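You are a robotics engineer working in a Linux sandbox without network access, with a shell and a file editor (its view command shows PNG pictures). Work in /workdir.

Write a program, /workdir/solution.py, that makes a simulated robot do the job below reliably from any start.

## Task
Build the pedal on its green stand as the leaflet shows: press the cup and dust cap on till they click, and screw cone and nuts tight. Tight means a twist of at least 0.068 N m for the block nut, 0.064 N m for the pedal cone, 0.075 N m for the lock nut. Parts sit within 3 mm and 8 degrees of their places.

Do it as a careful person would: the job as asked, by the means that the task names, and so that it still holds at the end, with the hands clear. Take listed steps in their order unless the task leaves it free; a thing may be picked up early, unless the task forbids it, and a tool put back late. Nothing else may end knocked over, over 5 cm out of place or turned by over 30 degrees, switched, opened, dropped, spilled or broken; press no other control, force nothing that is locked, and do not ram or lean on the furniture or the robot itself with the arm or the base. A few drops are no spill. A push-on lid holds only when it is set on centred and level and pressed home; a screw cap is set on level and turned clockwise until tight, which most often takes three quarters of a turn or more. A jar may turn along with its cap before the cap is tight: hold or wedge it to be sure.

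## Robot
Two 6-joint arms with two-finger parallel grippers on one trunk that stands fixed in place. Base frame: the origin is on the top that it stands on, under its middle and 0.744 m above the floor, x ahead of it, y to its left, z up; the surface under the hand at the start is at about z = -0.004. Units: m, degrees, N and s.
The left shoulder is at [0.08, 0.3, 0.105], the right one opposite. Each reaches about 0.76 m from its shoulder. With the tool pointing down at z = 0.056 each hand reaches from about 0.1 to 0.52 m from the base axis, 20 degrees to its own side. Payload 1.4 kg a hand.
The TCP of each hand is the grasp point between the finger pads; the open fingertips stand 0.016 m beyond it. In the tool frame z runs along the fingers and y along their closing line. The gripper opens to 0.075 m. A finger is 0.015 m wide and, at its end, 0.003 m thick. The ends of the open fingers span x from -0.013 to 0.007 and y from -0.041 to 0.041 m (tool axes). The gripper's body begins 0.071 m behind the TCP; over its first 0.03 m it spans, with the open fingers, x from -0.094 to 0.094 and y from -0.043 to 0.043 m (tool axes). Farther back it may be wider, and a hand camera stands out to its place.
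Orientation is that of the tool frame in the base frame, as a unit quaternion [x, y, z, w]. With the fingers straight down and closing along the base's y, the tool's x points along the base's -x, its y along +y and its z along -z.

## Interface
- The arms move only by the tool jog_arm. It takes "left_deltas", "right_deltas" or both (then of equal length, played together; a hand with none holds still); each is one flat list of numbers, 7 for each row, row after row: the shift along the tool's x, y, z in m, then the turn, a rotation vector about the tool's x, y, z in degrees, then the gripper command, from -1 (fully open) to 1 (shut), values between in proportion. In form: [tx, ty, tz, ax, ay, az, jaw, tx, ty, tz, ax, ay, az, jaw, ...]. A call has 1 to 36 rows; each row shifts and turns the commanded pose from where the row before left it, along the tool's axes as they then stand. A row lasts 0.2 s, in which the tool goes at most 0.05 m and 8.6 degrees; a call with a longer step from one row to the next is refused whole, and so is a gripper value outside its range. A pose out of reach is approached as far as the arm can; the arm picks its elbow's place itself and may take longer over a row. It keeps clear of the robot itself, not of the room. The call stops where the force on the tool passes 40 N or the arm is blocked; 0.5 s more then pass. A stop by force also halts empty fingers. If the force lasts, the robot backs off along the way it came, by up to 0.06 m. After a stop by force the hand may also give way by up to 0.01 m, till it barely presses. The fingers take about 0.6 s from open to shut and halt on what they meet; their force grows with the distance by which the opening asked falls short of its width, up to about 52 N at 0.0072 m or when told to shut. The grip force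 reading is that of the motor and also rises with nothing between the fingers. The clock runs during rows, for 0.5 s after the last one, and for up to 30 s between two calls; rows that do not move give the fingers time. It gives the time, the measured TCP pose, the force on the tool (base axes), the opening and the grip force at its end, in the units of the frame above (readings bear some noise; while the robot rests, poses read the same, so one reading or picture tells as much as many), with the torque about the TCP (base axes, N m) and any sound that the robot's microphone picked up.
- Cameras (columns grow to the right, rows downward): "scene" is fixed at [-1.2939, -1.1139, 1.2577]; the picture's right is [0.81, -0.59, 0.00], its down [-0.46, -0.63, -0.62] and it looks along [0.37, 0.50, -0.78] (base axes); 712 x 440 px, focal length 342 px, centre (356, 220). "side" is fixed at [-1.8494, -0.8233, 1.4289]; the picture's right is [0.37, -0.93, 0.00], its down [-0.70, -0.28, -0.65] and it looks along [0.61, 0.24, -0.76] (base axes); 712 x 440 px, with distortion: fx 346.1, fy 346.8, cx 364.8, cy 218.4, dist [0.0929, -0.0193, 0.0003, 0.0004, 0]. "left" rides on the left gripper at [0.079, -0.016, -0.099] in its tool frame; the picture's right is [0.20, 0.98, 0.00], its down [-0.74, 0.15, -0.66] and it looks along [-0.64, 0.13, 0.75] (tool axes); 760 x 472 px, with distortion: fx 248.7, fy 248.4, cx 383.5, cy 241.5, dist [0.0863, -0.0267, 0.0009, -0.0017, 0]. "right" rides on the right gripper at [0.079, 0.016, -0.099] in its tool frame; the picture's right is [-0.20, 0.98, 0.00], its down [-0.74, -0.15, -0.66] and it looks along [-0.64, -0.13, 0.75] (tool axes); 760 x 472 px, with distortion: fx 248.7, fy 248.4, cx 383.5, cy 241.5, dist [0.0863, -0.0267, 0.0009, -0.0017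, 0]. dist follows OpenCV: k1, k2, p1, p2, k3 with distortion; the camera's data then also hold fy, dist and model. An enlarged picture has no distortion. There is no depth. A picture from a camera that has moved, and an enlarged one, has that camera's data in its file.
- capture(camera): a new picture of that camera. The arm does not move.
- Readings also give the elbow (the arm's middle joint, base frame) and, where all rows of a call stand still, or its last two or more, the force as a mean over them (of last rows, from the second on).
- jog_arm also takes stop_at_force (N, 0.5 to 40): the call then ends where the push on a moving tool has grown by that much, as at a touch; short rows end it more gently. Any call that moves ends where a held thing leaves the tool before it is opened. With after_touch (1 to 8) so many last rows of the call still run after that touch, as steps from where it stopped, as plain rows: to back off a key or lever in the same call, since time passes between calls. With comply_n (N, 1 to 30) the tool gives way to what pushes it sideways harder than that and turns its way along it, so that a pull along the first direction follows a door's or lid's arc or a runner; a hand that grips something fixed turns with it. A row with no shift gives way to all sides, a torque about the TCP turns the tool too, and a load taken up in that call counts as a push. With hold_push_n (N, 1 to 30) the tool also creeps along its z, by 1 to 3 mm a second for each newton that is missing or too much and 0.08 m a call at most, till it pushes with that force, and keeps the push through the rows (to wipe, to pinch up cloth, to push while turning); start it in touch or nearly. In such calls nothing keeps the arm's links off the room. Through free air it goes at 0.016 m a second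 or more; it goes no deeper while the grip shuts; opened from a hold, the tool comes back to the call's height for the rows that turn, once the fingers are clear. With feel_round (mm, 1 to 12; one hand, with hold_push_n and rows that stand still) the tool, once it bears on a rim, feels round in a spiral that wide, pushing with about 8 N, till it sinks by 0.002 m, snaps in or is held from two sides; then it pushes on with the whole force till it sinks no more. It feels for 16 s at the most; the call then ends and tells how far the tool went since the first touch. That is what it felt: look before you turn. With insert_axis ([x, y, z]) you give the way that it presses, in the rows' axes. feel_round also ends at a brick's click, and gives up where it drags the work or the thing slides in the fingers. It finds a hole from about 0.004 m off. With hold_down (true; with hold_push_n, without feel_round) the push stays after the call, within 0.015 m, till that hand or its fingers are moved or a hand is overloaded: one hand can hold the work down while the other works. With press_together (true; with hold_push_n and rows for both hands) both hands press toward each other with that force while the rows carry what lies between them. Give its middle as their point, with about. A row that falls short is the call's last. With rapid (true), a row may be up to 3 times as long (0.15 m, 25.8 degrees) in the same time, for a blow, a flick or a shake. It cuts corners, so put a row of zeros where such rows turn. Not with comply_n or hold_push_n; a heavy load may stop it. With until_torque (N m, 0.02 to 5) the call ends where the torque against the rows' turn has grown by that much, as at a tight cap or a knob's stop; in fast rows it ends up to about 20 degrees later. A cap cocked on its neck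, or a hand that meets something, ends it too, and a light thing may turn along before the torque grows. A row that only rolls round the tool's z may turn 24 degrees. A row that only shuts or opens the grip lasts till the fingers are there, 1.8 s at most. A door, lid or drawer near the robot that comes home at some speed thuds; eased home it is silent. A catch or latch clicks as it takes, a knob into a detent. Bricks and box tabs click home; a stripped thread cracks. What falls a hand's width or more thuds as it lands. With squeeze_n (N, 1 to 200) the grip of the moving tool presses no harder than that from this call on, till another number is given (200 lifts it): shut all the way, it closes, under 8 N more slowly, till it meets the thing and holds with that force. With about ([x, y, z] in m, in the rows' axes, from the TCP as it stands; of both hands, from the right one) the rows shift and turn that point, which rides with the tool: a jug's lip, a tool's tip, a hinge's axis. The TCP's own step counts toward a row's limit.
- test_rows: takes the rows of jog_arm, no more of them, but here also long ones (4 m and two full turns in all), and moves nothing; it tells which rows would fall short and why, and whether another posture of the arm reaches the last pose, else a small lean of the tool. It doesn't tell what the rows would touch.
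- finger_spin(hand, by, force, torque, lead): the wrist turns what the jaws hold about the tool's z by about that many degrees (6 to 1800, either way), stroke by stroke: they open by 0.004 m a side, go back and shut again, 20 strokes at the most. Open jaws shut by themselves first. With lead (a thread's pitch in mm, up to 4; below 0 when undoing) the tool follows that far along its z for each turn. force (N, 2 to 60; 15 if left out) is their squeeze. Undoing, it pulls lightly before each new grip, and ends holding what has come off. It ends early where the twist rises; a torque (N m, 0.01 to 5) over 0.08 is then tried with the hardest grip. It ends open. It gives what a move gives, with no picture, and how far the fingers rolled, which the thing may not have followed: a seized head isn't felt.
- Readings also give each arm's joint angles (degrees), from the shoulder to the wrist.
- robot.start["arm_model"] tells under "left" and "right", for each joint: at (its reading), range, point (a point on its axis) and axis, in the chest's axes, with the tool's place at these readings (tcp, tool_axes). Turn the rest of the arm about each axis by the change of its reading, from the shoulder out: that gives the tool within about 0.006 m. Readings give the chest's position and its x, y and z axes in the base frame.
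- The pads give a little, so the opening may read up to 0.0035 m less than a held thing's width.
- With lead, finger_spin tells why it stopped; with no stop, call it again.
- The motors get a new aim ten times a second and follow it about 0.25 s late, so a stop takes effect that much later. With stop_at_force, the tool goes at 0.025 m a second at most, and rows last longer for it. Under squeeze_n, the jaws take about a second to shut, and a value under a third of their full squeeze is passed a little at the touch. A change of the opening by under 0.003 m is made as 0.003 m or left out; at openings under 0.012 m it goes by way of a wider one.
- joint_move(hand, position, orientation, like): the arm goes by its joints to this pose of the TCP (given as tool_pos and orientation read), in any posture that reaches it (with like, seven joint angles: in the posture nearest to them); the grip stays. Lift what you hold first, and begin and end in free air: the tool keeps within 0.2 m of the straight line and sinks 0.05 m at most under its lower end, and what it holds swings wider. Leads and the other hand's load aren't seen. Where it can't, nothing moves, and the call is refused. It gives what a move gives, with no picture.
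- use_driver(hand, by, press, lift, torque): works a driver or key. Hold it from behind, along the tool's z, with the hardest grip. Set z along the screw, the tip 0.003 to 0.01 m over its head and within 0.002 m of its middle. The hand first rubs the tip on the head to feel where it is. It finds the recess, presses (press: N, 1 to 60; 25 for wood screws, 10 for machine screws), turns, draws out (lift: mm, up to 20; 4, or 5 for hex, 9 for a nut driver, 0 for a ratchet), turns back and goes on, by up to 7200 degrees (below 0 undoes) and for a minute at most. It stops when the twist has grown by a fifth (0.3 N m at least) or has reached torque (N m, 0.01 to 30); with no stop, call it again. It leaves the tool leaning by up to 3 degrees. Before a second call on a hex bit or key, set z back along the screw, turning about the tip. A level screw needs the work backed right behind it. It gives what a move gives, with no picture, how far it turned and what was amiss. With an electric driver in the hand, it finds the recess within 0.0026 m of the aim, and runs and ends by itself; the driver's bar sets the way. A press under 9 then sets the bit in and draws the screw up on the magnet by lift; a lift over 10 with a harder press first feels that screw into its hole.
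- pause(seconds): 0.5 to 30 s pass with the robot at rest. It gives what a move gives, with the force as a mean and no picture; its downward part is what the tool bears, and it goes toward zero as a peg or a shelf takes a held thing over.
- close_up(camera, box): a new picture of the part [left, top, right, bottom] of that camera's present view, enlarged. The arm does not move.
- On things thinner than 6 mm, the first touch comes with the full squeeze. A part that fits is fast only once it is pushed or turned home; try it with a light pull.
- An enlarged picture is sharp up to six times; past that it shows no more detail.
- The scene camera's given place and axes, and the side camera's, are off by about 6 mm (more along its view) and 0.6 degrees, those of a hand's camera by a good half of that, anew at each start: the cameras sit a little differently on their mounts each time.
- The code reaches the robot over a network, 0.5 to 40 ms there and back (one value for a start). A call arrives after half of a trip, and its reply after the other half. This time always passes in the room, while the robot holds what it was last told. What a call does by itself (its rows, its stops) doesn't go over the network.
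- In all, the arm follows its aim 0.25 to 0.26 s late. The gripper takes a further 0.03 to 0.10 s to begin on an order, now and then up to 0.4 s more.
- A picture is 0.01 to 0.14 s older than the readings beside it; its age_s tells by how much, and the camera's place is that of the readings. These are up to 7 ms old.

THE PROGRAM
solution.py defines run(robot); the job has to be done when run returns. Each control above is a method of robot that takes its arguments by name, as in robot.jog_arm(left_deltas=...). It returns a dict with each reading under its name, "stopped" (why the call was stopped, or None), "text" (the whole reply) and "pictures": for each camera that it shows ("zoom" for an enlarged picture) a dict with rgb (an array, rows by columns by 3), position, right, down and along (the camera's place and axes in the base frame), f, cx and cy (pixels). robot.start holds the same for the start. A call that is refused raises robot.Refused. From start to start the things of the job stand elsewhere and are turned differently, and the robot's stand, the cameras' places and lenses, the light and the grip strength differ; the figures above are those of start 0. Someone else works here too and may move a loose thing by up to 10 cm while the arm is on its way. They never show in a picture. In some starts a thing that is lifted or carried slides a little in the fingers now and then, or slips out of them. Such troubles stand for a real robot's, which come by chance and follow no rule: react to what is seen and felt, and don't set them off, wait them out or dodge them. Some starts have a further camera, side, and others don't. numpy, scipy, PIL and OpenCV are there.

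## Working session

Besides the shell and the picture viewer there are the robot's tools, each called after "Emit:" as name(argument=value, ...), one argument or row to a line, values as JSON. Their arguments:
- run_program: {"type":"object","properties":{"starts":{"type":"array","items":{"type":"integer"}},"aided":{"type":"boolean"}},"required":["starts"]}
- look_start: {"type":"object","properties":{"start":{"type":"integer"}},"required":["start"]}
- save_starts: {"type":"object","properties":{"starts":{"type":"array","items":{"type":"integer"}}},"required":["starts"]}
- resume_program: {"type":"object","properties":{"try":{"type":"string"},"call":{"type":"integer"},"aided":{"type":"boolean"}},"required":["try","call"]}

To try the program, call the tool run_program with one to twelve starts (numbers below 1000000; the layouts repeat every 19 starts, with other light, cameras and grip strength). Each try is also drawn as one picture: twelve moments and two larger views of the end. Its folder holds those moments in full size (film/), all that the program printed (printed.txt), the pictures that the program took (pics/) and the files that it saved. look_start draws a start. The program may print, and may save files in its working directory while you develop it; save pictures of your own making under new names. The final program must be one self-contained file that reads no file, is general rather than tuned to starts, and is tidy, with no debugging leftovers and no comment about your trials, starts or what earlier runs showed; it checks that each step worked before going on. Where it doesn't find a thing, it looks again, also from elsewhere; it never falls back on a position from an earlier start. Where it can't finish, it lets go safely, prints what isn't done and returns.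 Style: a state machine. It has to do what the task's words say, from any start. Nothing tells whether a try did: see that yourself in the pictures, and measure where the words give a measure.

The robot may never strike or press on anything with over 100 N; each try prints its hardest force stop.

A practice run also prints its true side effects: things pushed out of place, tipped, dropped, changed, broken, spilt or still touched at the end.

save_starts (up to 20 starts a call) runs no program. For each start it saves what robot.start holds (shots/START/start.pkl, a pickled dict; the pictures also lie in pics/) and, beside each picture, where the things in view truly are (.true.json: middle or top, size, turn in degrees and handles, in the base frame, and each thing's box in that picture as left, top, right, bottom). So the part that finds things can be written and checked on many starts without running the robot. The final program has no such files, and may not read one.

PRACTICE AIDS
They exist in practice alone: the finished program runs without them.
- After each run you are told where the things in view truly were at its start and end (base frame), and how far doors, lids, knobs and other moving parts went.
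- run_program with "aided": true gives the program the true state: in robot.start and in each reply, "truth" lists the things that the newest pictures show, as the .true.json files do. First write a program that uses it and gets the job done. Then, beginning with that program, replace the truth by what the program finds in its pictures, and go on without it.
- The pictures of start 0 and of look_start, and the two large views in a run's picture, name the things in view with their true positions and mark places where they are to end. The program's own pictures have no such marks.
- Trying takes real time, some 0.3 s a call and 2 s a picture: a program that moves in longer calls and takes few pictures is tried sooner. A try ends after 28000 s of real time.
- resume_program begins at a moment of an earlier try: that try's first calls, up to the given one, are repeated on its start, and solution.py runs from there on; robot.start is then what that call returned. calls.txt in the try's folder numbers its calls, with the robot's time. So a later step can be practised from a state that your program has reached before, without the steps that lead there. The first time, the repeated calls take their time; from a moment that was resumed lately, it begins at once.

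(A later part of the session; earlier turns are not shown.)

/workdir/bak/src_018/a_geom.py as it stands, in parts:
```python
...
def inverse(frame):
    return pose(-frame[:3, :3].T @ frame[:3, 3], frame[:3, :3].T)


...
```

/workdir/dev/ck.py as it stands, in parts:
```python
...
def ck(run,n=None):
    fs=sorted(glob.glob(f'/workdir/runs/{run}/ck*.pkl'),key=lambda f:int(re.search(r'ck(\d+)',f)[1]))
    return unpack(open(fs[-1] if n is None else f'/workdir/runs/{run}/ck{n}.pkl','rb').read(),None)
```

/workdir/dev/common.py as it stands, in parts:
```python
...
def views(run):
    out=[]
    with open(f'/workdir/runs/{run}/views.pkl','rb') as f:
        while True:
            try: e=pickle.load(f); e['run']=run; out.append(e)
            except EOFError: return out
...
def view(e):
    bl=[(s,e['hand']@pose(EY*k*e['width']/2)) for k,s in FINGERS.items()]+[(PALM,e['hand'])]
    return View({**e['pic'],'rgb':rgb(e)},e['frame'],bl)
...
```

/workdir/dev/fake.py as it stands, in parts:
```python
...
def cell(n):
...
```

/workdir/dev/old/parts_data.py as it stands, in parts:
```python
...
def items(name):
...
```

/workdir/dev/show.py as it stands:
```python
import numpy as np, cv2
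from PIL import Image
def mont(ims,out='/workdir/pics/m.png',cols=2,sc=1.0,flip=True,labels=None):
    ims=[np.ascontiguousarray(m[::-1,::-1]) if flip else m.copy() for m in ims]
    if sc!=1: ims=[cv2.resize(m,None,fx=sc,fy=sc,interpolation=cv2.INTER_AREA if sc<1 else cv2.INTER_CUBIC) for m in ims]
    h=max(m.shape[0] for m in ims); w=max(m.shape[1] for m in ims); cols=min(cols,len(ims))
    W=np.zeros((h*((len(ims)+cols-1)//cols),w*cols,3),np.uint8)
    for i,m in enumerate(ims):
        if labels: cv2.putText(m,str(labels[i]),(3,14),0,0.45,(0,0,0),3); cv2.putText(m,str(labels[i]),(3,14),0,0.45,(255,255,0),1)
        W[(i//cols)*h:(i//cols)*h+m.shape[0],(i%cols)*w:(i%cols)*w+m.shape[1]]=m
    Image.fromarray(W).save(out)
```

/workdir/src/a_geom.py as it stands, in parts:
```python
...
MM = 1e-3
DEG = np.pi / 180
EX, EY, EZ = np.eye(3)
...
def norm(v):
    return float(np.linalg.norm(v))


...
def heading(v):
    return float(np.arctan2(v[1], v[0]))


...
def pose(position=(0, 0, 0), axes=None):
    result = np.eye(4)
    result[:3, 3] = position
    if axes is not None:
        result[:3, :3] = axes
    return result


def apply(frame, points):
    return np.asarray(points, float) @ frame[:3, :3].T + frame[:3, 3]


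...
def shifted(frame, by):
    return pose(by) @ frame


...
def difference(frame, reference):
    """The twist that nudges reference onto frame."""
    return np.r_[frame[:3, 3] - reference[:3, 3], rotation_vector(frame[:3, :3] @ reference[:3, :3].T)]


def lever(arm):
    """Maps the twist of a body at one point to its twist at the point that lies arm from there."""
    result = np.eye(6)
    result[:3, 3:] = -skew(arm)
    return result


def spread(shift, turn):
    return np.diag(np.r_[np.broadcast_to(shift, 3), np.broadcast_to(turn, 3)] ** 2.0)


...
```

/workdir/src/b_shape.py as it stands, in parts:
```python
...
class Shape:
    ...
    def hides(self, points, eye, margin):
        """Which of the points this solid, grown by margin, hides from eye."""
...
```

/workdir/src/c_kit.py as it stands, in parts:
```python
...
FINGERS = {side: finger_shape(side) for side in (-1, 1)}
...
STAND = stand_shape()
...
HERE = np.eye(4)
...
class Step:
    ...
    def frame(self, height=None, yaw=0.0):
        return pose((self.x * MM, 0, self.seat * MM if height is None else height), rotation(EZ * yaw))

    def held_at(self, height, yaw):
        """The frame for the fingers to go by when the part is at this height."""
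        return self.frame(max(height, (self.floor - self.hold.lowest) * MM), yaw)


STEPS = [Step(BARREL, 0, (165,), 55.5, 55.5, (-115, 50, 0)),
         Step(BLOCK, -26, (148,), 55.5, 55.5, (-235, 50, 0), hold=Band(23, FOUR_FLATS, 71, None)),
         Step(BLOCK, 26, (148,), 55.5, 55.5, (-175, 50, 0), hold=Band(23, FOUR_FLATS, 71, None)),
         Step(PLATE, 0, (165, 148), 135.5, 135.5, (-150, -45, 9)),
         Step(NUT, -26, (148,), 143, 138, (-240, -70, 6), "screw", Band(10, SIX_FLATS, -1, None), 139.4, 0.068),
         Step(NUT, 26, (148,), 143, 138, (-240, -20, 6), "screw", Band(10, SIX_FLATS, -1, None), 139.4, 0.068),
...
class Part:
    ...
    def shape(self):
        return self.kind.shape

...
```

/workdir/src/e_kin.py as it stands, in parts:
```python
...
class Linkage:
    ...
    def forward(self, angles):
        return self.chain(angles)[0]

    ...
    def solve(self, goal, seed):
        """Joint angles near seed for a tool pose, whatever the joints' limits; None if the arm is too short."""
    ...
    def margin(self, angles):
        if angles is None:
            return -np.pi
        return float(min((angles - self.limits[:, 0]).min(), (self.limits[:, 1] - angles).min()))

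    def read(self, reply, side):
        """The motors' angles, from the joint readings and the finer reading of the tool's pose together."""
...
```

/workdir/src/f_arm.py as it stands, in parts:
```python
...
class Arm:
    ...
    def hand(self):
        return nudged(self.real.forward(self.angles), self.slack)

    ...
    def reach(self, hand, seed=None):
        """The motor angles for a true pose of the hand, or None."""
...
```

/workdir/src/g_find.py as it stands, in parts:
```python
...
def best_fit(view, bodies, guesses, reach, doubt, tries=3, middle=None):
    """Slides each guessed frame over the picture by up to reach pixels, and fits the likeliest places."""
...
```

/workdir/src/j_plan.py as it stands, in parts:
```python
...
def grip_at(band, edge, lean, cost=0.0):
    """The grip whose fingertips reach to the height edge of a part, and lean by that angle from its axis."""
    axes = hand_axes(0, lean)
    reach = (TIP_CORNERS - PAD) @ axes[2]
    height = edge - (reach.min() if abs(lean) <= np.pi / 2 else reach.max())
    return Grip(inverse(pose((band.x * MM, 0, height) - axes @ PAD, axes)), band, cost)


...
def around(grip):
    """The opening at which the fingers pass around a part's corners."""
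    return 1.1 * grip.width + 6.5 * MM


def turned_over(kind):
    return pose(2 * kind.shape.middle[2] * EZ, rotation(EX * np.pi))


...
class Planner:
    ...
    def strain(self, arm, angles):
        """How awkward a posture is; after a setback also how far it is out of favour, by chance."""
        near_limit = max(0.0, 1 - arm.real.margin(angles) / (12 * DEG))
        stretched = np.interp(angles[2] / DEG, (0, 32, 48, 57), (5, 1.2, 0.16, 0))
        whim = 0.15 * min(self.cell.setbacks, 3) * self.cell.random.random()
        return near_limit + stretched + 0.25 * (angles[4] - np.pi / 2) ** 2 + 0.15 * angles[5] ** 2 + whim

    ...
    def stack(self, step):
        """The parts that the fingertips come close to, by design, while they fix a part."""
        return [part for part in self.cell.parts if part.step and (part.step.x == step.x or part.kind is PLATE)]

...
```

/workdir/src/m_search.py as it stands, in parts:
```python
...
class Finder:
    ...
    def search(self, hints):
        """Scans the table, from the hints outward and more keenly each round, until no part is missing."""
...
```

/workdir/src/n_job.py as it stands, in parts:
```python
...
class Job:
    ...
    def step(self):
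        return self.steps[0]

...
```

View /workdir/pics/m.png

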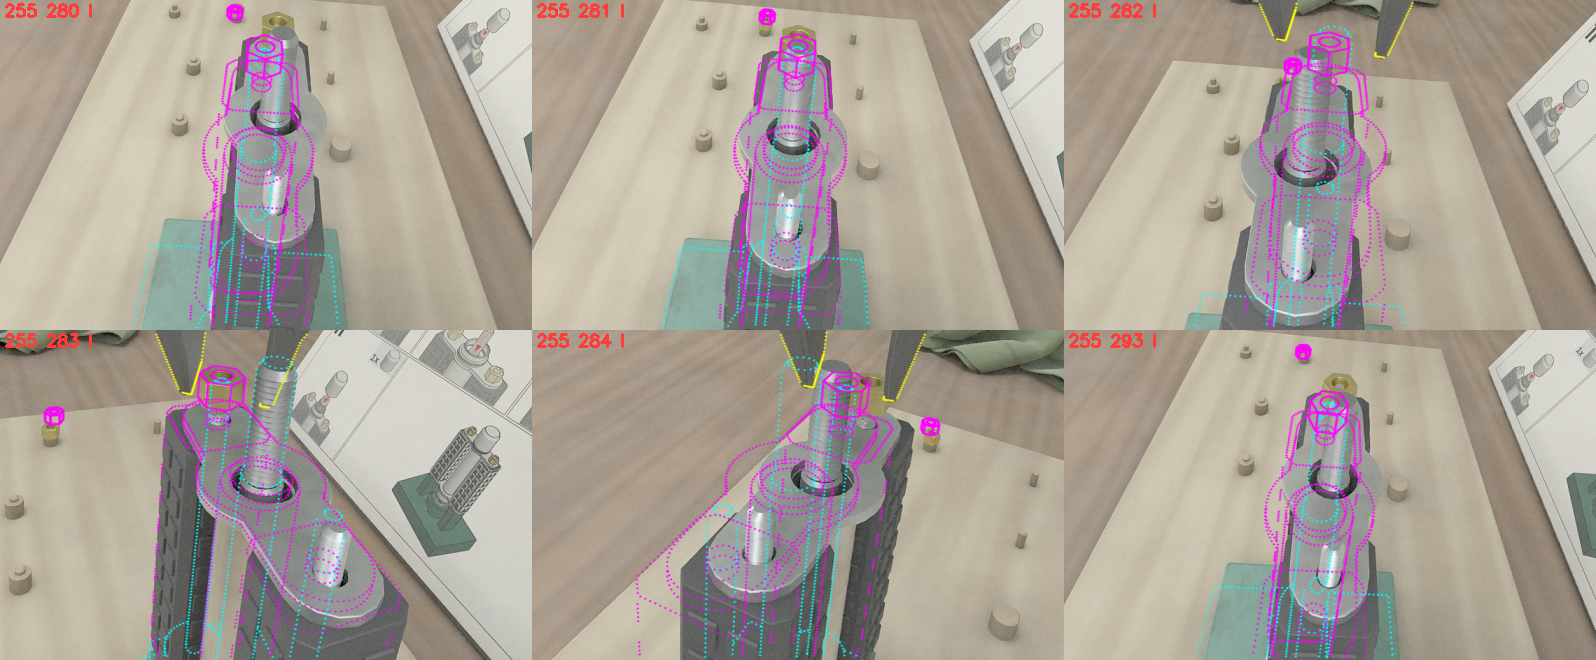

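```bash
cd /workdir/dev; cat ck.py; cat common.py | head -60; cat > tp.py <<'E'
from ck import *
job=ck(sys.argv[1],int(sys.argv[2])); P=job.planner; part=job.part; step=part.step; self=P
job.cell.setbacks=0
flanks = apply(step.frame(), np.array([(0, 3.5, 5), (0, -3.5, 5)]) * MM)
for daring in (False,True):
  P.daring=daring
  for arm, lean in itertools.product(self.cell.arms, np.array([21, 28, 32, 36, 40,45]) * DEG):
    grip, arc, row, ch = grip_at(step.hold, step.hold.lowest * MM, lean), [], '', []
    for azimuth in heading(-arm.foot) + np.arange(-90, 91, 5) * DEG:
        angles = arm.reach(grip.hand(shifted(step.held_at(part.frame[2, 3], azimuth), 3 * MM * EZ)))
        lowest, crowding = grip.hand(step.held_at(0, azimuth)), None
        if arm.real.margin(angles) > self.MARGIN:
            crowding = self.crowding(arm, angles, lowest, around(grip), self.stack(step))
            row+='c' if crowding is None else '%d'%min(9,angles[2]/DEG/10)
        else: row+='.'
        arc = [] if crowding is None else [*arc, (azimuth, crowding + 0.3 * self.strain(arm, angles))]
        shown = not STAND.hides(flanks, (lowest @ arm.mount)[:3, 3], 0).any()
        for first in range(len(arc) - 5 if shown or not step.x else 0):
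            span, worst = azimuth - arc[first][0], max(cost for _, cost in arc[first:])
            ch.append((round(worst + 3 / span + lean,2), round(worst,2), round(azimuth/DEG), round(span/DEG)))
    print(daring,arm.side[0],round(lean/DEG),row,min(ch,default=None))
E
PYTHONPATH=.:$PYTHONPATH python3 tp.py 044_start255 1010
```

```text
from common import *
import re,io
exec(open('/workdir/dev/rec.py').read().split('class _P')[1].join(['class _P','']).split('def tweak')[0])
def ck(run,n=None):
    fs=sorted(glob.glob(f'/workdir/runs/{run}/ck*.pkl'),key=lambda f:int(re.search(r'ck(\d+)',f)[1]))
    return unpack(open(fs[-1] if n is None else f'/workdir/runs/{run}/ck{n}.pkl','rb').read(),None)
import sys,pickle,time; sys.path.insert(0,'/workdir/src')
import glob,os; exec("from %s import *"%os.path.basename(sorted(glob.glob("/workdir/src/[a-z]_*.py"))[-1])[:-3])
from show import mont
np.set_printoptions(precision=2,suppress=True,linewidth=170)
def camframe(p):
    R=Rotation.from_matrix(np.c_[p['right'],p['down'],p['along']]).as_matrix(); return pose(p['position'],R)
def draw(view,bodies,im=None,col=(255,0,0),sc=1):
    im=(view.rgb.copy() if sc==1 else cv2.resize(view.rgb,None,fx=sc,fy=sc,interpolation=cv2.INTER_CUBIC)) if im is None else im
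    p,t=view.outline(bodies)
    if len(p):
        for u,v in (view.project(p)+0.5)*sc-0.5: cv2.circle(im,(int(round(u*16)),int(round(v*16))),14,col,-1,cv2.LINE_AA,4)
    return im
def truthpose(t):
    return pose([*t['centre'][:2],t['foot_top_z'][0]],rotation(EZ*t['yaw']*DEG))
def views(run):
    out=[]
    with open(f'/workdir/runs/{run}/views.pkl','rb') as f:
        while True:
            try: e=pickle.load(f); e['run']=run; out.append(e)
            except EOFError: return out
_PICS={}
def rgb(e):
    f='/workdir/runs/%s/v%04d.png'%(e['run'],e['n'])
    if not os.path.exists(f):
        if e['run'] not in _PICS: _PICS[e['run']]=sorted((x for x in glob.glob('/workdir/runs/%s/pics/*g'%e['run']) if not os.path.basename(x).startswith('000_')),key=lambda x:int(os.path.basename(x).split('.')[0].split('_')[0]))
        f=_PICS[e['run']][e['n']]
    return np.ascontiguousarray(cv2.imread(f)[:,:,::-1])
def view(e):
    bl=[(s,e['hand']@pose(EY*k*e['width']/2)) for k,s in FINGERS.items()]+[(PALM,e['hand'])]
    return View({**e['pic'],'rgb':rgb(e)},e['frame'],bl)
def crop(im,c,r,size=240):
    M=np.array([[size/2/r,0,size/2-c[0]*size/2/r],[0,size/2/r,size/2-c[1]*size/2/r]]); return cv2.warpAffine(im,M,(size,size),flags=cv2.INTER_CUBIC)
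False l 21 .............22333333332............. (np.float64(5.6), np.float64(0.94), 152, 40)
False l 28 ........33445555cccc5555544433....... (np.float64(4.88), np.float64(0.57), 192, 45)
False l 32 .......344555666ccccc6666555443...... (np.float64(5.13), np.float64(0.75), 197, 45)
False l 36 ......3455666677ccccccc76666554c..... (np.float64(6.17), np.float64(0.63), 197, 35)
False l 40 ......4556677778ccccccccc7766ccc..... None
False l 45 .....45567778888ccccccccc8777cccc.... None
False r 21 ..................................... None
False r 28 ..................................... None
False r 32 ..................................... None
False r 36 ..................................... None
False r 40 ............233cccccccc2............. None
False r 45 ..........3445ccccccccc44............ None
True l 21 .............22333333332............. (np.float64(5.6), np.float64(0.94), 152, 40)
True l 28 ........33445555cccc5555544433....... (np.float64(4.88), np.float64(0.57), 192, 45)
True l 32 .......344555666ccccc6666555443...... (np.float64(5.13), np.float64(0.75), 197, 45)
True l 36 ......3455666677ccccccc76666554c..... (np.float64(6.17), np.float64(0.63), 197, 35)
True l 40 ......4556677778ccccccccc7766ccc..... None
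True l 45 .....45567778888ccccccccc8777cccc.... None
True r 21 ..................................... None
True r 28 ..................................... None
True r 32 ..................................... None
True r 36 ..................................... None
True r 40 ............233cccccccc2............. None
True r 45 ..........3445ccccccccc44............ None
```

```bash
cd /workdir/dev; grep -n "def calibrated" -A32 ../src/e_kin.py; cat > rs.py <<'E'
from ck import *
for a in sys.argv[1:]:
    r,n=a.split(':')
    job=ck(r,int(n) if n else None); arm=job.cell.arms[0]
    print(a,arm.side)
    for i,(angles,camera,cov) in enumerate(arm.sightings):
        d=difference(camera@inverse(arm.mount),arm.real.forward(angles))
        print(i,(angles/DEG).round(),(d/np.repeat([MM,DEG],3)).round(1),round(np.sqrt(d@np.linalg.solve(cov,d)),1))
E
PYTHONPATH=.:$PYTHONPATH python3 rs.py 044_start255:1010
```

```text
93:    def calibrated(self, sightings):
94-        """The bent copy that best explains the sightings: (motor angles, true tool pose, its covariance)."""
95-        prior, flaws = np.linalg.inv(self.likely_flaws()), np.zeros((7, 6))
96-        for _ in range(5):
97-            linkage, normal, pull = self.bent(flaws), prior.copy(), -prior @ flaws.ravel()
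98-            for angles, seen, covariance in sightings:
99-                tool, points, turns = linkage.chain(angles)
100-                rows = np.hstack([lever(tool[:3, 3] - pivot) @ np.kron(np.eye(2), turn)
101-                                  for pivot, turn in zip([*points, tool[:3, 3]], turns)])
102-                weighted = np.linalg.solve(covariance, rows).T
103-                normal += weighted @ rows
104-                pull += weighted @ difference(seen, tool)
105-            flaws = flaws + np.linalg.solve(normal, pull).reshape(7, 6)
106-        return self.bent(flaws)
044_start255:1010 left
0 [ 15. -20.  80.  85.  90. -45.] [-2.  -1.9  2.5  0.2  0.3  0.2] 1.4
1 [ 40. -20.  80.  85.  90.  -0.] [ 0.1 -0.2  1.9  0.1  0.4  0.1] 1.1
2 [ 2. 13. 68. 76. 50. 30.] [-0.9 -0.3  1.5  0.1  0.1 -0.1] 2.3
3 [ -5. -10. 112.  47.  52.  47.] [ 0.7  0.2 -1.2  0.1  0.  -0. ] 1.8
4 [35. 13. 79. 66. 83. 84.] [-0.5 -0.2  0.5 -0.1  0.4  0.1] 2.8
5 [ 46.   4.  93.  29. 131.  99.] [-1.   1.   0.3 -0.1  0.1 -0. ] 2.3
6 [ 54. -12. 113.  32. 123.  26.] [-0.1 -0.5 -0.5  0.  -0.   0.1] 1.1
7 [ 33. -13. 117.  27.  86. -51.] [ 1.9  0.5 -0.9 -0.2 -0.1  0. ] 3.2
8 [ 57.  29.  66.  81. 121. -78.] [-1.3 -0.5 -0.2  0.2  0.2  0.1] 2.7
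9 [ 53.  20.  79.  65. 129. -21.] [ 0.8  1.2 -1.4  0.1  0.  -0.3] 3.7
10 [ 26.  26.  60.  78.  85. -24.] [-1.1  1.2  0.9 -0.1  0.1 -0. ] 2.5
11 [19. 11. 88. 46. 55. -4.] [ 0.7  1.8 -0.7 -0.2 -0.1 -0.1] 2.9
12 [ 19.  17.  81.  54.  72. -52.] [-1.  -1.7  0.7  0.1 -0.   0.3] 3.0
13 [ 40.  14. 100.  17. 131.  34.] [ 1.1 -1.   0.9  0.1  0.1  0.2] 2.6
14 [ 34.  22.  74.  50. 103.  18.] [-0.5 -0.   1.3  0.   0.   0.1] 2.0
15 [ 25.  16.  84.  34.  74. -18.] [-1.4 -1.2  0.7  0.   0.1  0.3] 2.9
16 [ 31.  38.  43.  69. 104.  28.] [ 2.9  0.4  0.5  0.2 -0.3 -0. ] 3.6
17 [29. 31. 57. 59. 93.  6.] [-1.   2.  -1.4 -0.3 -0.4 -0.2] 3.7
18 [ 32.  42.  35.  80. 112.  52.] [ 3.  -2.1 -0.4 -0.4 -0.3  0. ] 6.0
```

```bash
cd /workdir/dev; grep -n "class Fit" -A22 ../src/d_view.py; grep -n "def best_fit" -A28 ../src/d_view.py; sed -n 1,60p rec.py | cut -c1-220; grep -n "class Part" -A45 ../src/c_kit.py
```

```text
134:class Fit:
135-    """A pose found in pictures: score is the share of its count edge points that show, info what they tell of it."""
136-    frame: np.ndarray
137-    score: float = 0.0
138-    info: np.ndarray = None
139-    count: int = 1
140-    expected: np.ndarray = None
141-    doubt: np.ndarray = None
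142-    surprise: float = 0.0
143-
144-    @property
145-    def merit(self):
146-        return self.score - self.surprise / min(self.count, 120)
147-
148-
149-def fit_edges(views, bodies, frame, covariance, expected=None, reaches=(8, 5, 3, 2)):
150-    """Moves the bodies' frame until their outline lies on the pictures' edges; covariance is that of expected."""
151-    expected = frame if expected is None else expected
152-    prior = np.linalg.inv(covariance + 1e-14 * np.eye(6))
153-    info, hits = None, []
154-    for reach in reaches:
155-        back = inverse(frame)
156-        outlines = [(view, *view.outline(placed(bodies, frame))) for view in views]
import pickle,time,os,traceback
np.set_printoptions(precision=2,suppress=True,linewidth=170)
JOB=[None]; COUNT=[0]
class Stop(BaseException): pass
def _wrap():
    look=Arm.look
    def logged(self,points=None,*a,**k):
        v=look(self,points,*a,**k); c=JOB[0].cell; v.n=self.robot.pics-1
        e=dict(n=v.n,side=self.side,frame=v.frame,hand=self.hand,width=self.width,angles=self.angles,clock=self.reply['clock'],pic=dict(f=v.focal[0],fy=v.focal[1],cx=v.centre[0]+.5,cy=v.centre[1]+.5,dist=v.dist),truth=se
        with open('views.pkl','ab') as f: pickle.dump(e,f)
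        return v
    Arm.look=logged
_wrap()
class Spy:
    def __init__(s,robot): s.r=robot; s.start=robot.start; s.Refused=robot.Refused; s.truth=robot.start.get('truth'); s.calls=s.pics=0; s.clock=0; s.t0=time.time()
    def __getattr__(s,n):
        def call(**k):
            if time.time()-s.t0>globals().get('WALL_LIMIT',9000) or s.clock>globals().get('SIM_LIMIT',1e9): raise Stop
            r=getattr(s.r,n)(**k); s.calls+=1; s.pics+=n in('capture','close_up'); s.clock=r.get('clock',s.clock)
            if r.get('pictures'): s.truth=r.get('truth')
            odd={k:v for k,v in r.items() if k in('heard','stopped') and v}
            if odd: trace('  !!',s.calls,n,odd)
            return r
        return call
def note(*a): r=JOB[0].cell.arms[0].robot; trace('[%d %.0fs %.0fw %.0fc p%d]'%(r.calls,r.clock,time.time()-r.t0,time.process_time(),r.pics),*a)
def watch(job,state,trouble=None):
    if trouble is not None:
        note('SETBACK',state.name,repr(trouble))
        if not isinstance(trouble,Setback): trace(traceback.format_exc())
    else:
        if state is State.DECIDE: checkpoint(job)
        note('==',state.name,job.steps[0].kind.name if job.steps else '')
class _P(pickle.Pickler):
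    def persistent_id(s,o):
        if isinstance(o,Spy): return 'robot'
        if isinstance(o,Step): return 'STEPS[%d]'%STEPS.index(o)
        if isinstance(o,Band): return repr(o)
        if isinstance(o,State): return 'State.'+o.name
        if isinstance(o,(Shape,Kind)):
            for k,v in globals().items():
                if v is o and k.isupper(): return k
        if isinstance(o,type) and globals().get(o.__name__) is o and o.__module__==Arm.__module__: return o.__name__
def checkpoint(job):
    c=job.cell; keep=c._hands,c.postures,job.planner.postures; c._hands={}; c.postures=job.planner.postures=None
    for a in c.arms: a.reply={k:v for k,v in a.reply.items() if k not in('pictures','truth')}; a.lens={**a.lens,'rgb':np.zeros((472,760,0))}
    with open('ck%d.pkl'%c.arms[0].robot.calls,'wb') as f: _P(f).dump(job)
    c._hands,c.postures,job.planner.postures=keep
def unpack(data,robot):
    import io
    class U(pickle.Unpickler):
        def persistent_load(s,k): return robot if k=='robot' else eval(k)
    job=U(io.BytesIO(data)).load(); r=np.random.default_rng(0)
    job.cell.postures=r.uniform(*Cell.POSTURE_RANGE,(12000,6))*DEG; job.planner.postures=r.uniform(*Planner.MEETING_RANGE,(15000,6))*DEG
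    for a in job.cell.arms: a.__dict__.setdefault('remainder',np.zeros(6))
    job.planner.__dict__.setdefault('daring',False); job.handler.gauge.__dict__.setdefault('firm',False)
    return job
def tweak(job,robot): pass
def run(robot):
    import base64,zlib
    robot=Spy(robot)
241:class Part:
242-    """A part, with its pose on the board or, while an arm holds it, in that hand."""
243-    kind: Kind
244-    frame: np.ndarray = None
245-    doubt: np.ndarray = None
246-    holder: object = None
247-    band: Band = None
248-    step: Step = None
249-    last_seen: np.ndarray = None
250-    clarity: dict = field(default_factory=dict)  # how well it has last shown in the hand, for each arm's camera
251-
252-    @property
253-    def shape(self):
254-        return self.kind.shape
255-
256-    @property
257-    def place(self):
258-        return self.holder.hand @ self.frame if self.holder else self.frame
259-
260-    def pass_to(self, holder, frame):
261-        if self.holder:
262-            self.holder.part = None
263-        if holder:
264-            holder.part = self
265-        self.holder, self.frame, self.step, self.clarity = holder, frame, None, {}
266-
267-    def build_in(self, step, height, yaw):
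268-        self.pass_to(None, step.frame(height, yaw))
269-        self.step = step
270-
271-    def lose(self):
272-        self.last_seen = self.place[:3, 3]
273-        self.pass_to(None, None)
274-
275-
276-def resting_doubt(kind, frame, shift):
277-    """The doubt about a part that lies on something."""
278-    carry, lean = lever(-frame[:3, :3] @ kind.shape.middle), 1 if abs(frame[2, 2]) > 0.95 else 4
279-    return carry @ spread(np.array([shift, shift, 2.5 * MM]), np.array([lean, lean, 6]) * DEG) @ carry.T
```

```bash
cd /workdir/dev; cat > fl.py <<'E'
from common import *
KINDS={s.kind.name:s.kind for s in STEPS}
name=sys.argv[1]; kind=KINDS[name]
for d in sorted(sum((glob.glob('/workdir/runs/'+g) for g in sys.argv[2:]),[])):
    run=os.path.basename(d)
    if not os.path.exists(d+'/views.pkl'): continue
    out=[]
    es=[(e,F,h) for e in views(run) for n,F,h in e['parts'] if n==name and h]
    for e,F,h in es[:4]+es[-2:]:
        try: v=view(e)
        except Exception as x: out.append('?'); continue
        v.blockers=[(STAND,HERE)]+[(s,hand@pose(EY*k*w/2)) for hand,w,m,p in e['arms'] for k,s in FINGERS.items()]+[(KINDS[n].shape,G) for n,G,hh in e['parts'] if G is not None and not hh]
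        reach=6*MM*v.focal[0]/norm(F[:3,3]-v.eye)
        def dbt(frame):
            c=lever(-frame[:3,:3]@kind.shape.middle); return c@spread(2.5*MM,4*DEG)@c.T
        fits=[best_fit(v,[(kind.shape,HERE)],[G],reach,dbt) for G in (F,F@turned_over(kind))]
        own=norm(F[:3,3]-e['hand'][:3,3])<0.035
        out.append('%d%s %.2f/%.2f'%(e['n'],'H' if own else 'w',fits[0].merit,fits[1].merit))
    print(run,' | '.join(out),flush=True)
E
time PYTHONPATH=.:$PYTHONPATH python3 fl.py "dust cap" '044_*' '033_*' '031_*'
```

```text
031_start190 489H 0.86/0.55 | 490H 0.93/0.57 | 491w 0.61/0.28 | 492w 0.57/0.25 | 521w 0.69/0.47 | 522H 0.71/0.44
031_start191 563H 0.63/0.30 | 564H 0.84/0.45 | 565w 0.77/0.44 | 566H 0.75/0.49 | 592w 0.78/0.33 | 593H 0.66/0.44
031_start192 707H 0.81/0.50 | 708H 0.78/0.43 | 709w 0.71/0.37 | 710H 0.74/0.54 | 737w 0.71/0.44 | 738H 0.72/0.47
031_start194 492H 0.74/0.38 | 493H 0.61/0.32 | 494H 0.62/0.40 | 495w 0.60/0.62 | 512H 0.53/0.34 | 513w 0.68/0.46
031_start195 527H 0.73/0.36 | 528H 0.86/0.41 | 529H 0.81/0.46 | 530w 0.75/0.65 | 543H 0.81/0.52 | 544w 0.67/0.45
031_start196 599H 0.72/0.34 | 600H 0.59/0.28 | 601w 0.66/0.58 | 602H 0.52/0.34 | 625w 0.63/0.45 | 626H 0.52/0.32
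031_start197 507H 0.83/0.49 | 508H 0.79/0.47 | 509H 0.74/0.56 | 510w 0.75/0.52 | 527H 0.64/0.55 | 528w 0.80/0.52
031_start198 491H 0.98/0.39 | 492H 0.97/0.59 | 493w 0.68/0.46 | 494H 0.97/0.52 | 549w 0.72/0.37 | 550H 0.91/0.47
031_start199 538H 0.88/0.40 | 539H 0.92/0.38 | 544H 0.82/0.78 | 545H 0.85/0.76 | 570w 0.79/0.33 | 571H 0.69/0.65
031_start200 633H 0.77/0.34 | 634H 0.88/0.47 | 635H 0.84/0.50 | 636w 0.53/0.47 | 655H 0.64/0.47 | 656w 0.53/0.56
031_start201 458H 0.74/0.42 | 459H 0.83/0.48 | 460w 0.78/0.31 | 461w 0.78/0.37 | 484H 0.77/0.48 | 485w 0.64/0.50
031_start204 
033_start205 523H 0.70/0.47 | 524H 0.79/0.53 | 525w 0.75/0.49 | 526H 0.63/0.58 | 575w 0.68/0.38 | 576H 0.74/0.53
033_start206 461H 0.67/0.33 | 462H 0.55/0.27 | 463w 0.71/0.48 | 464H 0.56/0.30 | 479w 0.61/0.37 | 480H 0.50/0.30
033_start208 874H 0.82/0.43 | 875H 0.62/0.30 | 876w 0.71/0.61 | 877H 0.61/0.39 | 896w 0.77/0.36 | 897H 0.60/0.35
033_start209 
033_start210 500H 0.65/0.34 | 501H 0.80/0.40 | 502w 0.72/0.50 | 503H 0.73/0.43 | 524w 0.74/0.37 | 525H 0.56/0.42
033_start211 539H 0.79/0.47 | 540H 0.75/0.44 | 541w 0.68/0.47 | 542H 0.61/0.49 | 558w 0.69/0.37 | 559H 0.67/0.47
033_start212 456H 0.73/0.42 | 457H 0.81/0.45 | 458w 0.84/0.33 | 459w 0.91/0.38 | 488H 0.78/0.40 | 489w 0.65/0.46
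033_start213 515H 0.76/0.34 | 516H 0.71/0.36 | 517H 0.64/0.42 | 518w 0.39/0.33 | 535H 0.58/0.50 | 536w 0.73/0.42
033_start214 541H 0.82/0.42 | 542H 0.84/0.46 | 543H 0.77/0.50 | 544w 0.72/0.60 | 565H 0.76/0.53 | 566w 0.62/0.43
033_start215 500H 0.85/0.41 | 501H 0.74/0.30 | 502w 0.70/0.63 | 503H 0.67/0.34 | 532w 0.75/0.51 | 533H 0.61/0.34
033_start216 584H 0.84/0.50 | 585H 0.82/0.57 | 586H 0.78/0.65 | 587w 0.72/0.56 | 604H 0.71/0.57 | 605w 0.82/0.53
033_start217 669H 0.71/0.31 | 670H 0.81/0.40 | 671H 0.77/0.43 | 672w 0.67/0.56 | 699H 0.75/0.44 | 700w 0.79/0.47
044_start248 588H 0.74/0.30 | 589H 0.83/0.43 | 590H 0.74/0.47 | 591w 0.63/0.46 | 610H 0.79/0.49 | 611w 0.71/0.45
044_start249 506H 0.83/0.52 | 507H 0.71/0.47 | 508w 0.29/0.27 | 509H 0.64/0.51 | 528w 0.74/0.41 | 529H 0.61/0.43
044_start250 474H 0.72/0.47 | 477H 0.77/0.45 | 478w 0.81/0.32 | 479w 0.80/0.36 | 511H 0.73/0.44 | 512w 0.71/0.45
044_start251 461H 0.88/0.43 | 462H 0.74/0.34 | 463H 0.75/0.43 | 464w 0.59/0.54 | 487H 0.70/0.37 | 488w 0.76/0.45
044_start252 531H 0.81/0.38 | 532H 0.84/0.46 | 533H 0.77/0.52 | 534w 0.48/0.42 | 554H 0.47/0.40 | 555w 0.62/0.49
044_start253 525H 0.81/0.39 | 526H 0.73/0.37 | 527H 0.65/0.39 | 528w 0.70/0.56 | 545H 0.55/0.42 | 546w 0.81/0.77
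044_start254 520H 0.76/0.42 | 521H 0.74/0.43 | 522H 0.65/0.48 | 523w 0.73/0.55 | 540H 0.66/0.45 | 541w 0.81/0.49
044_start255 
044_start257 495H 0.76/0.35 | 496H 0.81/0.46 | 497H 0.74/0.45 | 498w 0.56/0.39 | 567H 0.77/0.52 | 568w 0.60/0.40
044_start258 468H 0.83/0.46 | 469H 0.93/0.54 | 470w 0.88/0.35 | 471w 0.91/0.36 | 501H 0.77/0.44 | 502w 0.78/0.48
044_start259 
044_start261 461H 0.47/0.68 | 462H 0.70/0.71 | 463w 0.37/0.47 | 464H 0.57/0.70 | 873w 0.45/0.53 | 874H 0.58/0.38
real	0m46.108s
user	0m45.489s
sys	0m0.251s
```

```bash
cd /workdir/dev; sed -i 's/es\[:4\]+es\[-2:\]/es[:3]/' fl.py; (PYTHONPATH=.:$PYTHONPATH python3 fl.py "cup" '044_*' '033_*' '031_*' > /tmp/cup.txt &  PYTHONPATH=.:$PYTHONPATH python3 fl.py "cone" '044_*' '033_*' > /tmp/cone.txt; wait); cut -c10- /tmp/cup.txt; echo; cut -c10- /tmp/cone.txt | head -8
```

```text
190 324H 0.55/0.29 | 325H 0.58/0.33 | 326w 0.57/0.47
191 345H 0.69/0.36 | 346H 0.63/0.38 | 347H 0.62/0.39
192 439H 0.67/0.37 | 440H 0.65/0.33 | 501H 0.67/0.36
194 292H 0.58/0.32 | 293H 0.61/0.31 | 294H 0.60/0.35
195 323H 0.64/0.34 | 324H 0.64/0.37 | 325w 0.57/0.41
196 371H 0.67/0.41 | 372H 0.67/0.38 | 373H 0.67/0.36
197 307H 0.60/0.42 | 308H 0.61/0.39 | 309w 0.56/0.44
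198 309H 0.60/0.37 | 312H 0.64/0.38 | 315H 0.63/0.36
199 320H 0.73/0.40 | 321H 0.68/0.38 | 323H 0.66/0.40
200 350H 0.61/0.39 | 351H 0.55/0.32 | 352w 0.57/0.40
201 262H 0.69/0.38 | 263H 0.65/0.39 | 264H 0.63/0.38
204 
205 300H 0.65/0.25 | 301H 0.62/0.25 | 302w 0.65/0.41
206 280H 0.57/0.33 | 281H 0.55/0.32 | 282w 0.48/0.45
208 545H 0.63/0.33 | 546H 0.60/0.38 | 549w 0.50/0.47
209 
210 276H 0.61/0.30 | 277H 0.60/0.37 | 278H 0.58/0.32
211 341H 0.62/0.39 | 342H 0.61/0.37 | 343H 0.60/0.34
212 269H 0.71/0.28 | 270H 0.62/0.34 | 271H 0.61/0.30
213 293H 0.60/0.35 | 294H 0.61/0.38 | 295H 0.59/0.36
214 318H 0.62/0.29 | 319H 0.60/0.35 | 320w 0.60/0.42
215 312H 0.66/0.39 | 313H 0.66/0.38 | 314H 0.66/0.37
216 389H 0.69/0.41 | 390H 0.62/0.37 | 391w 0.58/0.40
217 390H 0.64/0.38 | 391H 0.60/0.39 | 392H 0.58/0.35
248 306H 0.60/0.37 | 307H 0.60/0.38 | 308w 0.55/0.36
249 306H 0.64/0.42 | 307H 0.62/0.39 | 308H 0.60/0.36
250 290H 0.70/0.37 | 291H 0.62/0.40 | 292H 0.58/0.38
251 267H 0.68/0.39 | 268H 0.67/0.40 | 269H 0.65/0.42
252 309H 0.61/0.32 | 311H 0.63/0.39 | 312w 0.59/0.37
253 322H 0.67/0.42 | 323H 0.60/0.40 | 324H 0.56/0.38
254 315H 0.65/0.37 | 316H 0.61/0.38 | 317w 0.50/0.38
255 
257 286H 0.66/0.42 | 287H 0.66/0.43 | 288H 0.63/0.39
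258 278H 0.66/0.39 | 279H 0.59/0.31 | 280H 0.59/0.32
259 
261 289H 0.64/0.38 | 290H 0.64/0.39 | 291H 0.60/0.39

205 371H 0.82/0.35 | 372H 0.80/0.47 | 373H 0.82/0.50
206 330H 0.72/0.34 | 331H 0.71/0.33 | 332w 0.81/0.57
208 621H 0.79/0.39 | 622H 0.79/0.37 | 625w 0.68/0.44
209 
210 345H 0.80/0.35 | 346H 0.82/0.36 | 347H 0.82/0.41
211 406H 0.79/0.36 | 407H 0.80/0.37 | 408H 0.78/0.40
212 320H 0.80/0.38 | 321H 0.80/0.43 | 322H 0.78/0.52
213 350H 0.79/0.37 | 351H 0.81/0.37 | 352H 0.79/0.41
```

```bash
cd /workdir; python3 - <<'E'
import glob,re
for f in sorted(glob.glob('runs/0[34][134]_start*/log.txt')):
    L=open(f).read().split('\n'); out=[]; st=None
    for i,l in enumerate(L):
        m=re.search(r'== (\w+) (.*)',l)
        if m:
            st=(m[1],m[2].strip())
            if st[0]=='FIX' and st[1] in('cup','dust cap'): out.append('|'+st[1][-3:])
            if st==('CHECK','dust cap'):
                sc=[]
                for k in L[i+1:]:
                    if '==' in k: break
                    mm=re.match(r'\s+part\s+\d+ (\w)\w+ (0\.\d+)',k)
                    if mm: sc.append(mm[1]+mm[2][1:])
                out.append('chk('+' '.join(sc)+')')
        m=re.search(r"'heard': '([^']*)'",l)
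        if m: out.append(m[1]+('' if st[0]=='FIX' and st[1] in('cup','dust cap') else '@'+st[0]+' '+st[1]))
    print(f[5:17],' '.join(out))
E
```

```text
031_start190 |cup snap chk(l.80 r.62) |cap snap
031_start191 |cup snap chk(l.89 r.67) |cap snap
031_start192 thud@PUT_ON cup |cup snap chk(l.70 r.71) |cap snap
031_start194 |cup snap chk(l.72 r.64) |cap snap
031_start195 |cup snap chk(l.81 r.56) |cap snap
031_start196 |cup snap chk(l.74 r.75) |cap snap
031_start197 |cup snap chk(l.74 r.77) |cap snap
031_start198 |cup snap chk(l.73 r.85) |cap snap
031_start199 |cup snap chk(l.86 r.77) |cap snap
031_start200 |cup snap thud@PUT_ON washer chk(l.81 r.42) |cap snap
031_start201 |cup snap chk(l.74 r.83) |cap snap
031_start204 
033_start205 |cup snap chk(l.78 r.50) |cap snap
033_start206 |cup snap chk(l.84 r.73) |cap snap
033_start208 |cup snap chk(l.86 r.84) |cap snap
033_start209 
033_start210 |cup snap chk(l.85 r.71) |cap snap
033_start211 |cup snap chk(l.76 r.82) |cap snap
033_start212 |cup snap chk(l.69 r.55) |cap snap
033_start213 |cup snap chk(l.71 r.63) |cap snap
033_start214 |cup snap chk(l.86 r.56) |cap snap
033_start215 |cup snap chk(l.79 r.85) |cap snap
033_start216 |cup snap chk(l.66 r.78) |cap snap
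033_start217 |cup snap chk(l.70 r.65) |cap snap
041_start235 
041_start236 
041_start242 
041_start245 
044_start248 |cup |cup snap chk(l.78 r.75) |cap snap
044_start249 |cup snap chk(l.74 r.74) |cap snap
044_start250 |cup snap chk(l.75 r.81) |cap snap
044_start251 |cup snap chk(l.76 r.66) |cap snap
044_start252 |cup snap chk(l.79 r.77) |cap snap
044_start253 |cup snap chk(l.80 r.65) |cap snap
044_start254 |cup snap chk(l.65 r.79) |cap snap
044_start255 
044_start257 |cup snap chk(l.79 r.70) |cap snap
044_start258 |cup snap chk(l.82 r.71) |cap snap
044_start259 
044_start261 |cup snap thud@PUT_ON dust cap chk(l.38 r.25) |cap chk(l.28 l.39) |cap
```

```bash
cd /workdir; for r in 253 254 249; do echo "--- $r"; dev/lg 044_start$r | grep -B14 -A1 "'stopped'" | grep -v "pedal \|part " | cut -c1-150; done; echo; python3 - <<'E'
import glob,re
for f in sorted(glob.glob('runs/044_start*/log.txt')):
    L=open(f).read()
    m=re.search(r'== FIX dust cap(.*?)push',L,re.S)
    print(f[5:17], m and re.findall(r'part\s+\d+ \w+ (0\.\d+)',m[1]), len(re.findall('== STRAIGHTEN',L)))
E
```

```text
--- 253
 at [-25.9 0.2 142.9] lean [0.0 0.1] yaw -31.8 
 shut 155 0.0106 17.9 
 turned 60 0.0106 16.7 0.12
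 load [-8.5 0.2 -0.2] [-0.5 0.6 -1.0 0.8 -0.2 -1.6] slack [1.2 0.2 1.1 -0.0 -0.0 0.0] enough 0.223 pad [-23.7 1.8 149.0]
 at [-25.9 0.2 142.7] lean [-0.0 0.2] yaw -67.2 
 shut 155 0.0101 15.7 
 turned 60 0.0097 11.9 0.1
 load [-9.2 1. 0.6] [-0.4 0.2 -0.5 0.1 -0.4 -1.5] slack [1.2 0.2 1.2 0.0 -0.0 -0.0] enough 0.228 pad [-24.3 0.7 148.5]
 at [-25.9 0.2 142.5] lean [0.1 0.1] yaw -90.7 
 shut 155 0.0108 14.9 
 !! 690 jog_arm {'stopped': 'stopped in row 10 (left hand): the force on the tool passed its limit at 40 N (the readings are from after the stop); the
[690 996s 1733w 249c p212] SETBACK FIX Setback('the l arm was stopped: stopped in row 10 (left hand): the force on the tool passed its limit at 40 N (
--- 254
 at [-25.9 0.0 142.0] lean [-0.0 0.1] yaw -73.5 
 shut 155 0.0105 15.3 
 turned 15 0.0096 10.3 0.04
 load [-8. 0.7 -6.5] [-0.3 0.5 -0.9 0.6 -1.2 -1.1] slack [0.4 -0.3 0.2 0.1 0.0 0.0] enough 0.183 pad [-27.3 -0.4 147.2]
 at [-26.0 -0.0 141.6] lean [-0.0 0.0] yaw -73.7 
 shut 155 0.0105 16.1 
 turned 15 0.0096 10.8 0.1
 load [-7.7 2.2 0.] [-0.3 0.8 -1.0 0.6 -1.3 -1.0] slack [0.2 -0.6 -0.0 0.2 0.1 0.0] enough 0.178 pad [-28.1 -0.8 147.5]
 at [-26.0 -0.0 141.2] lean [-0.0 0.0] yaw -73.9 
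 !! 783 jog_arm {'stopped': 'stopped in row 1 (left hand): the force on the tool passed its limit at 40 N (the readings are from after the stop); the 
 shut 155 0.0177 0.0 
--- 249
 at [0.0 0.2 156.] lean [-0.0 0.2] yaw 65.0 
 shut 161 0.0114 33.4 
 turned 139 0.0117 35.7 0.37333333333333335
 load [3.3 -4.4 7.4] [-0.2 0.2 0.5 -0.3 -0.9 -1.8] slack [-0.5 -0.6 -0.6 0.2 0.0 0.8] enough 0.215 pad [-0.7 -0.5 165.0]
 at [0.0 0.2 156.] lean [-0.0 0.2] yaw 60.8 
 crept [-0.3 0.5 0.2]
 crept [-0.2 0.5 0.3]
 crept [-0.2 0.5 0.3]
 at [0.0 0.1 156.0] lean [-0.0 0.0] yaw 60.8 
 shut 151 0.0111 28.0 
 !! 1919 jog_arm {'stopped': 'stopped in row 5 (left hand): the held thing l the tool; the commanded pose is now the measured one'}
[1919 2885s 5387w 455c p486] SETBACK FIX Setback('the l arm was stopped: stopped in row 5 (left hand): the held thing left the tool; the commanded pos

044_start248 ['0.77', '0.75', '0.79', '0.77', '0.74'] 2
044_start249 ['0.66', '0.75', '0.66', '0.65', '0.75'] 2
044_start250 ['0.69', '0.69', '0.67', '0.70', '0.69', '0.51'] 2
044_start251 ['0.75', '0.73', '0.74', '0.71', '0.74'] 2
044_start252 ['0.73', '0.75', '0.76', '0.75', '0.77'] 2
044_start253 ['0.79', '0.83', '0.85', '0.84', '0.85'] 2
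044_start254 ['0.75', '0.76', '0.76', '0.78', '0.80'] 2
044_start255 None 0
044_start257 ['0.75', '0.77', '0.75', '0.81', '0.80'] 2
044_start258 ['0.83', '0.80', '0.81', '0.82', '0.83'] 2
044_start259 None 0
044_start261 ['0.21', '0.21', '0.27', '0.28', '0.29'] 2
```

```bash
cd /workdir; sed -n 258,300p src/f_arm.py; cat dev/ed.py; grep -n "trouble\|argv" dev/sim.py | cut -c1-200
```

```text
        return camera.inside(camera.project(points)).any() and norm(points.mean(axis=0) - camera.eye) < 0.33

    def _picture(self, points, border):
        if points is None:
            return self.robot.capture(camera=self.side)["pictures"][self.side]
        camera = self.camera()
        pixels = np.clip(camera.project(points), 0, camera.size)
        low, high = pixels.min(axis=0), pixels.max(axis=0)
        size = camera.size * np.clip(((high - low + 2 * border) / camera.size).max(), 1 / 6, 0.7)
        corner = np.clip((low + high - size) / 2, 0, camera.size - size)
        box = [int(v) for v in (*corner, *(corner + size))]
        return self.robot.close_up(camera=self.side, box=box)["pictures"]["zoom"]

    def look(self, points=None, blockers=(), border=12):
        """A picture with the arm at rest, enlarged around the points if any are given."""
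        for _ in range(3):
            picture = self._picture(points, border)
            if norm(apply(self.told.forward(self.angles), self.told_eye) - picture["position"]) < 0.6 * MM:
                break
            trace("   crept", (apply(self.told.forward(self.angles), self.told_eye) - picture["position"]) / MM)  # DEV
            self.rest()
        camera = self.camera(blockers=blockers)
        return View(picture, camera.frame, camera.blockers)
def sub(f,a,b,n=1):
    f='/workdir/'+(f if '/' in f else 'src/'+f+'.py'); s=open(f).read(); assert a in s,(f,a); open(f,'w').write(s.replace(a,b) if n==0 else s.replace(a,b,n))
def cut(f,a,b,new):
    """replace from the start of a up to (not including) b; b=None: to the end"""
    f='/workdir/'+(f if '/' in f else 'src/'+f+'.py'); s=open(f).read(); i=s.index(a); j=len(s) if b is None else s.index(b,i+1); open(f,'w').write(s[:i]+new+s[j:])
1:"""stand-in robot: sim.py N [seed] [trouble] -> runs solution.py (built with rec) in /tmp/sim_N"""
49:    def __init__(s,n,seed,trouble):
50:        s.start=R(n).start; s.base,s.leaflet,F=layout(n); s.things=[Thing(st.kind,f) for st,f in zip(STEPS,F)]; s.rng=r=np.random.default_rng(seed); s.clock=0; s.trouble=trouble; s.n=0; s.A={}; s.h
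103:            if s.trouble and norm(H[:3,3]-before[:3,3])>.015:
108:        if s.trouble and s.events<2 and s.clock>400 and s.rng.random()<.0005:
150:    n,seed,trouble=([int(x) for x in sys.argv[1:]]+[0,0])[:3]; d=f'/workdir/runs/sim{n}'; os.system(f'rm -rf {d}; mkdir -p {d}/pics'); os.chdir(d)
153:    s=Sim(n,seed,trouble); t=time.time(); m.run(s); print('clock',s.clock,'wall',time.time()-t,[(t.kind.name,round(t.F[2,3]/MM,1),t.fast or t.tight) for t in s.things])
```

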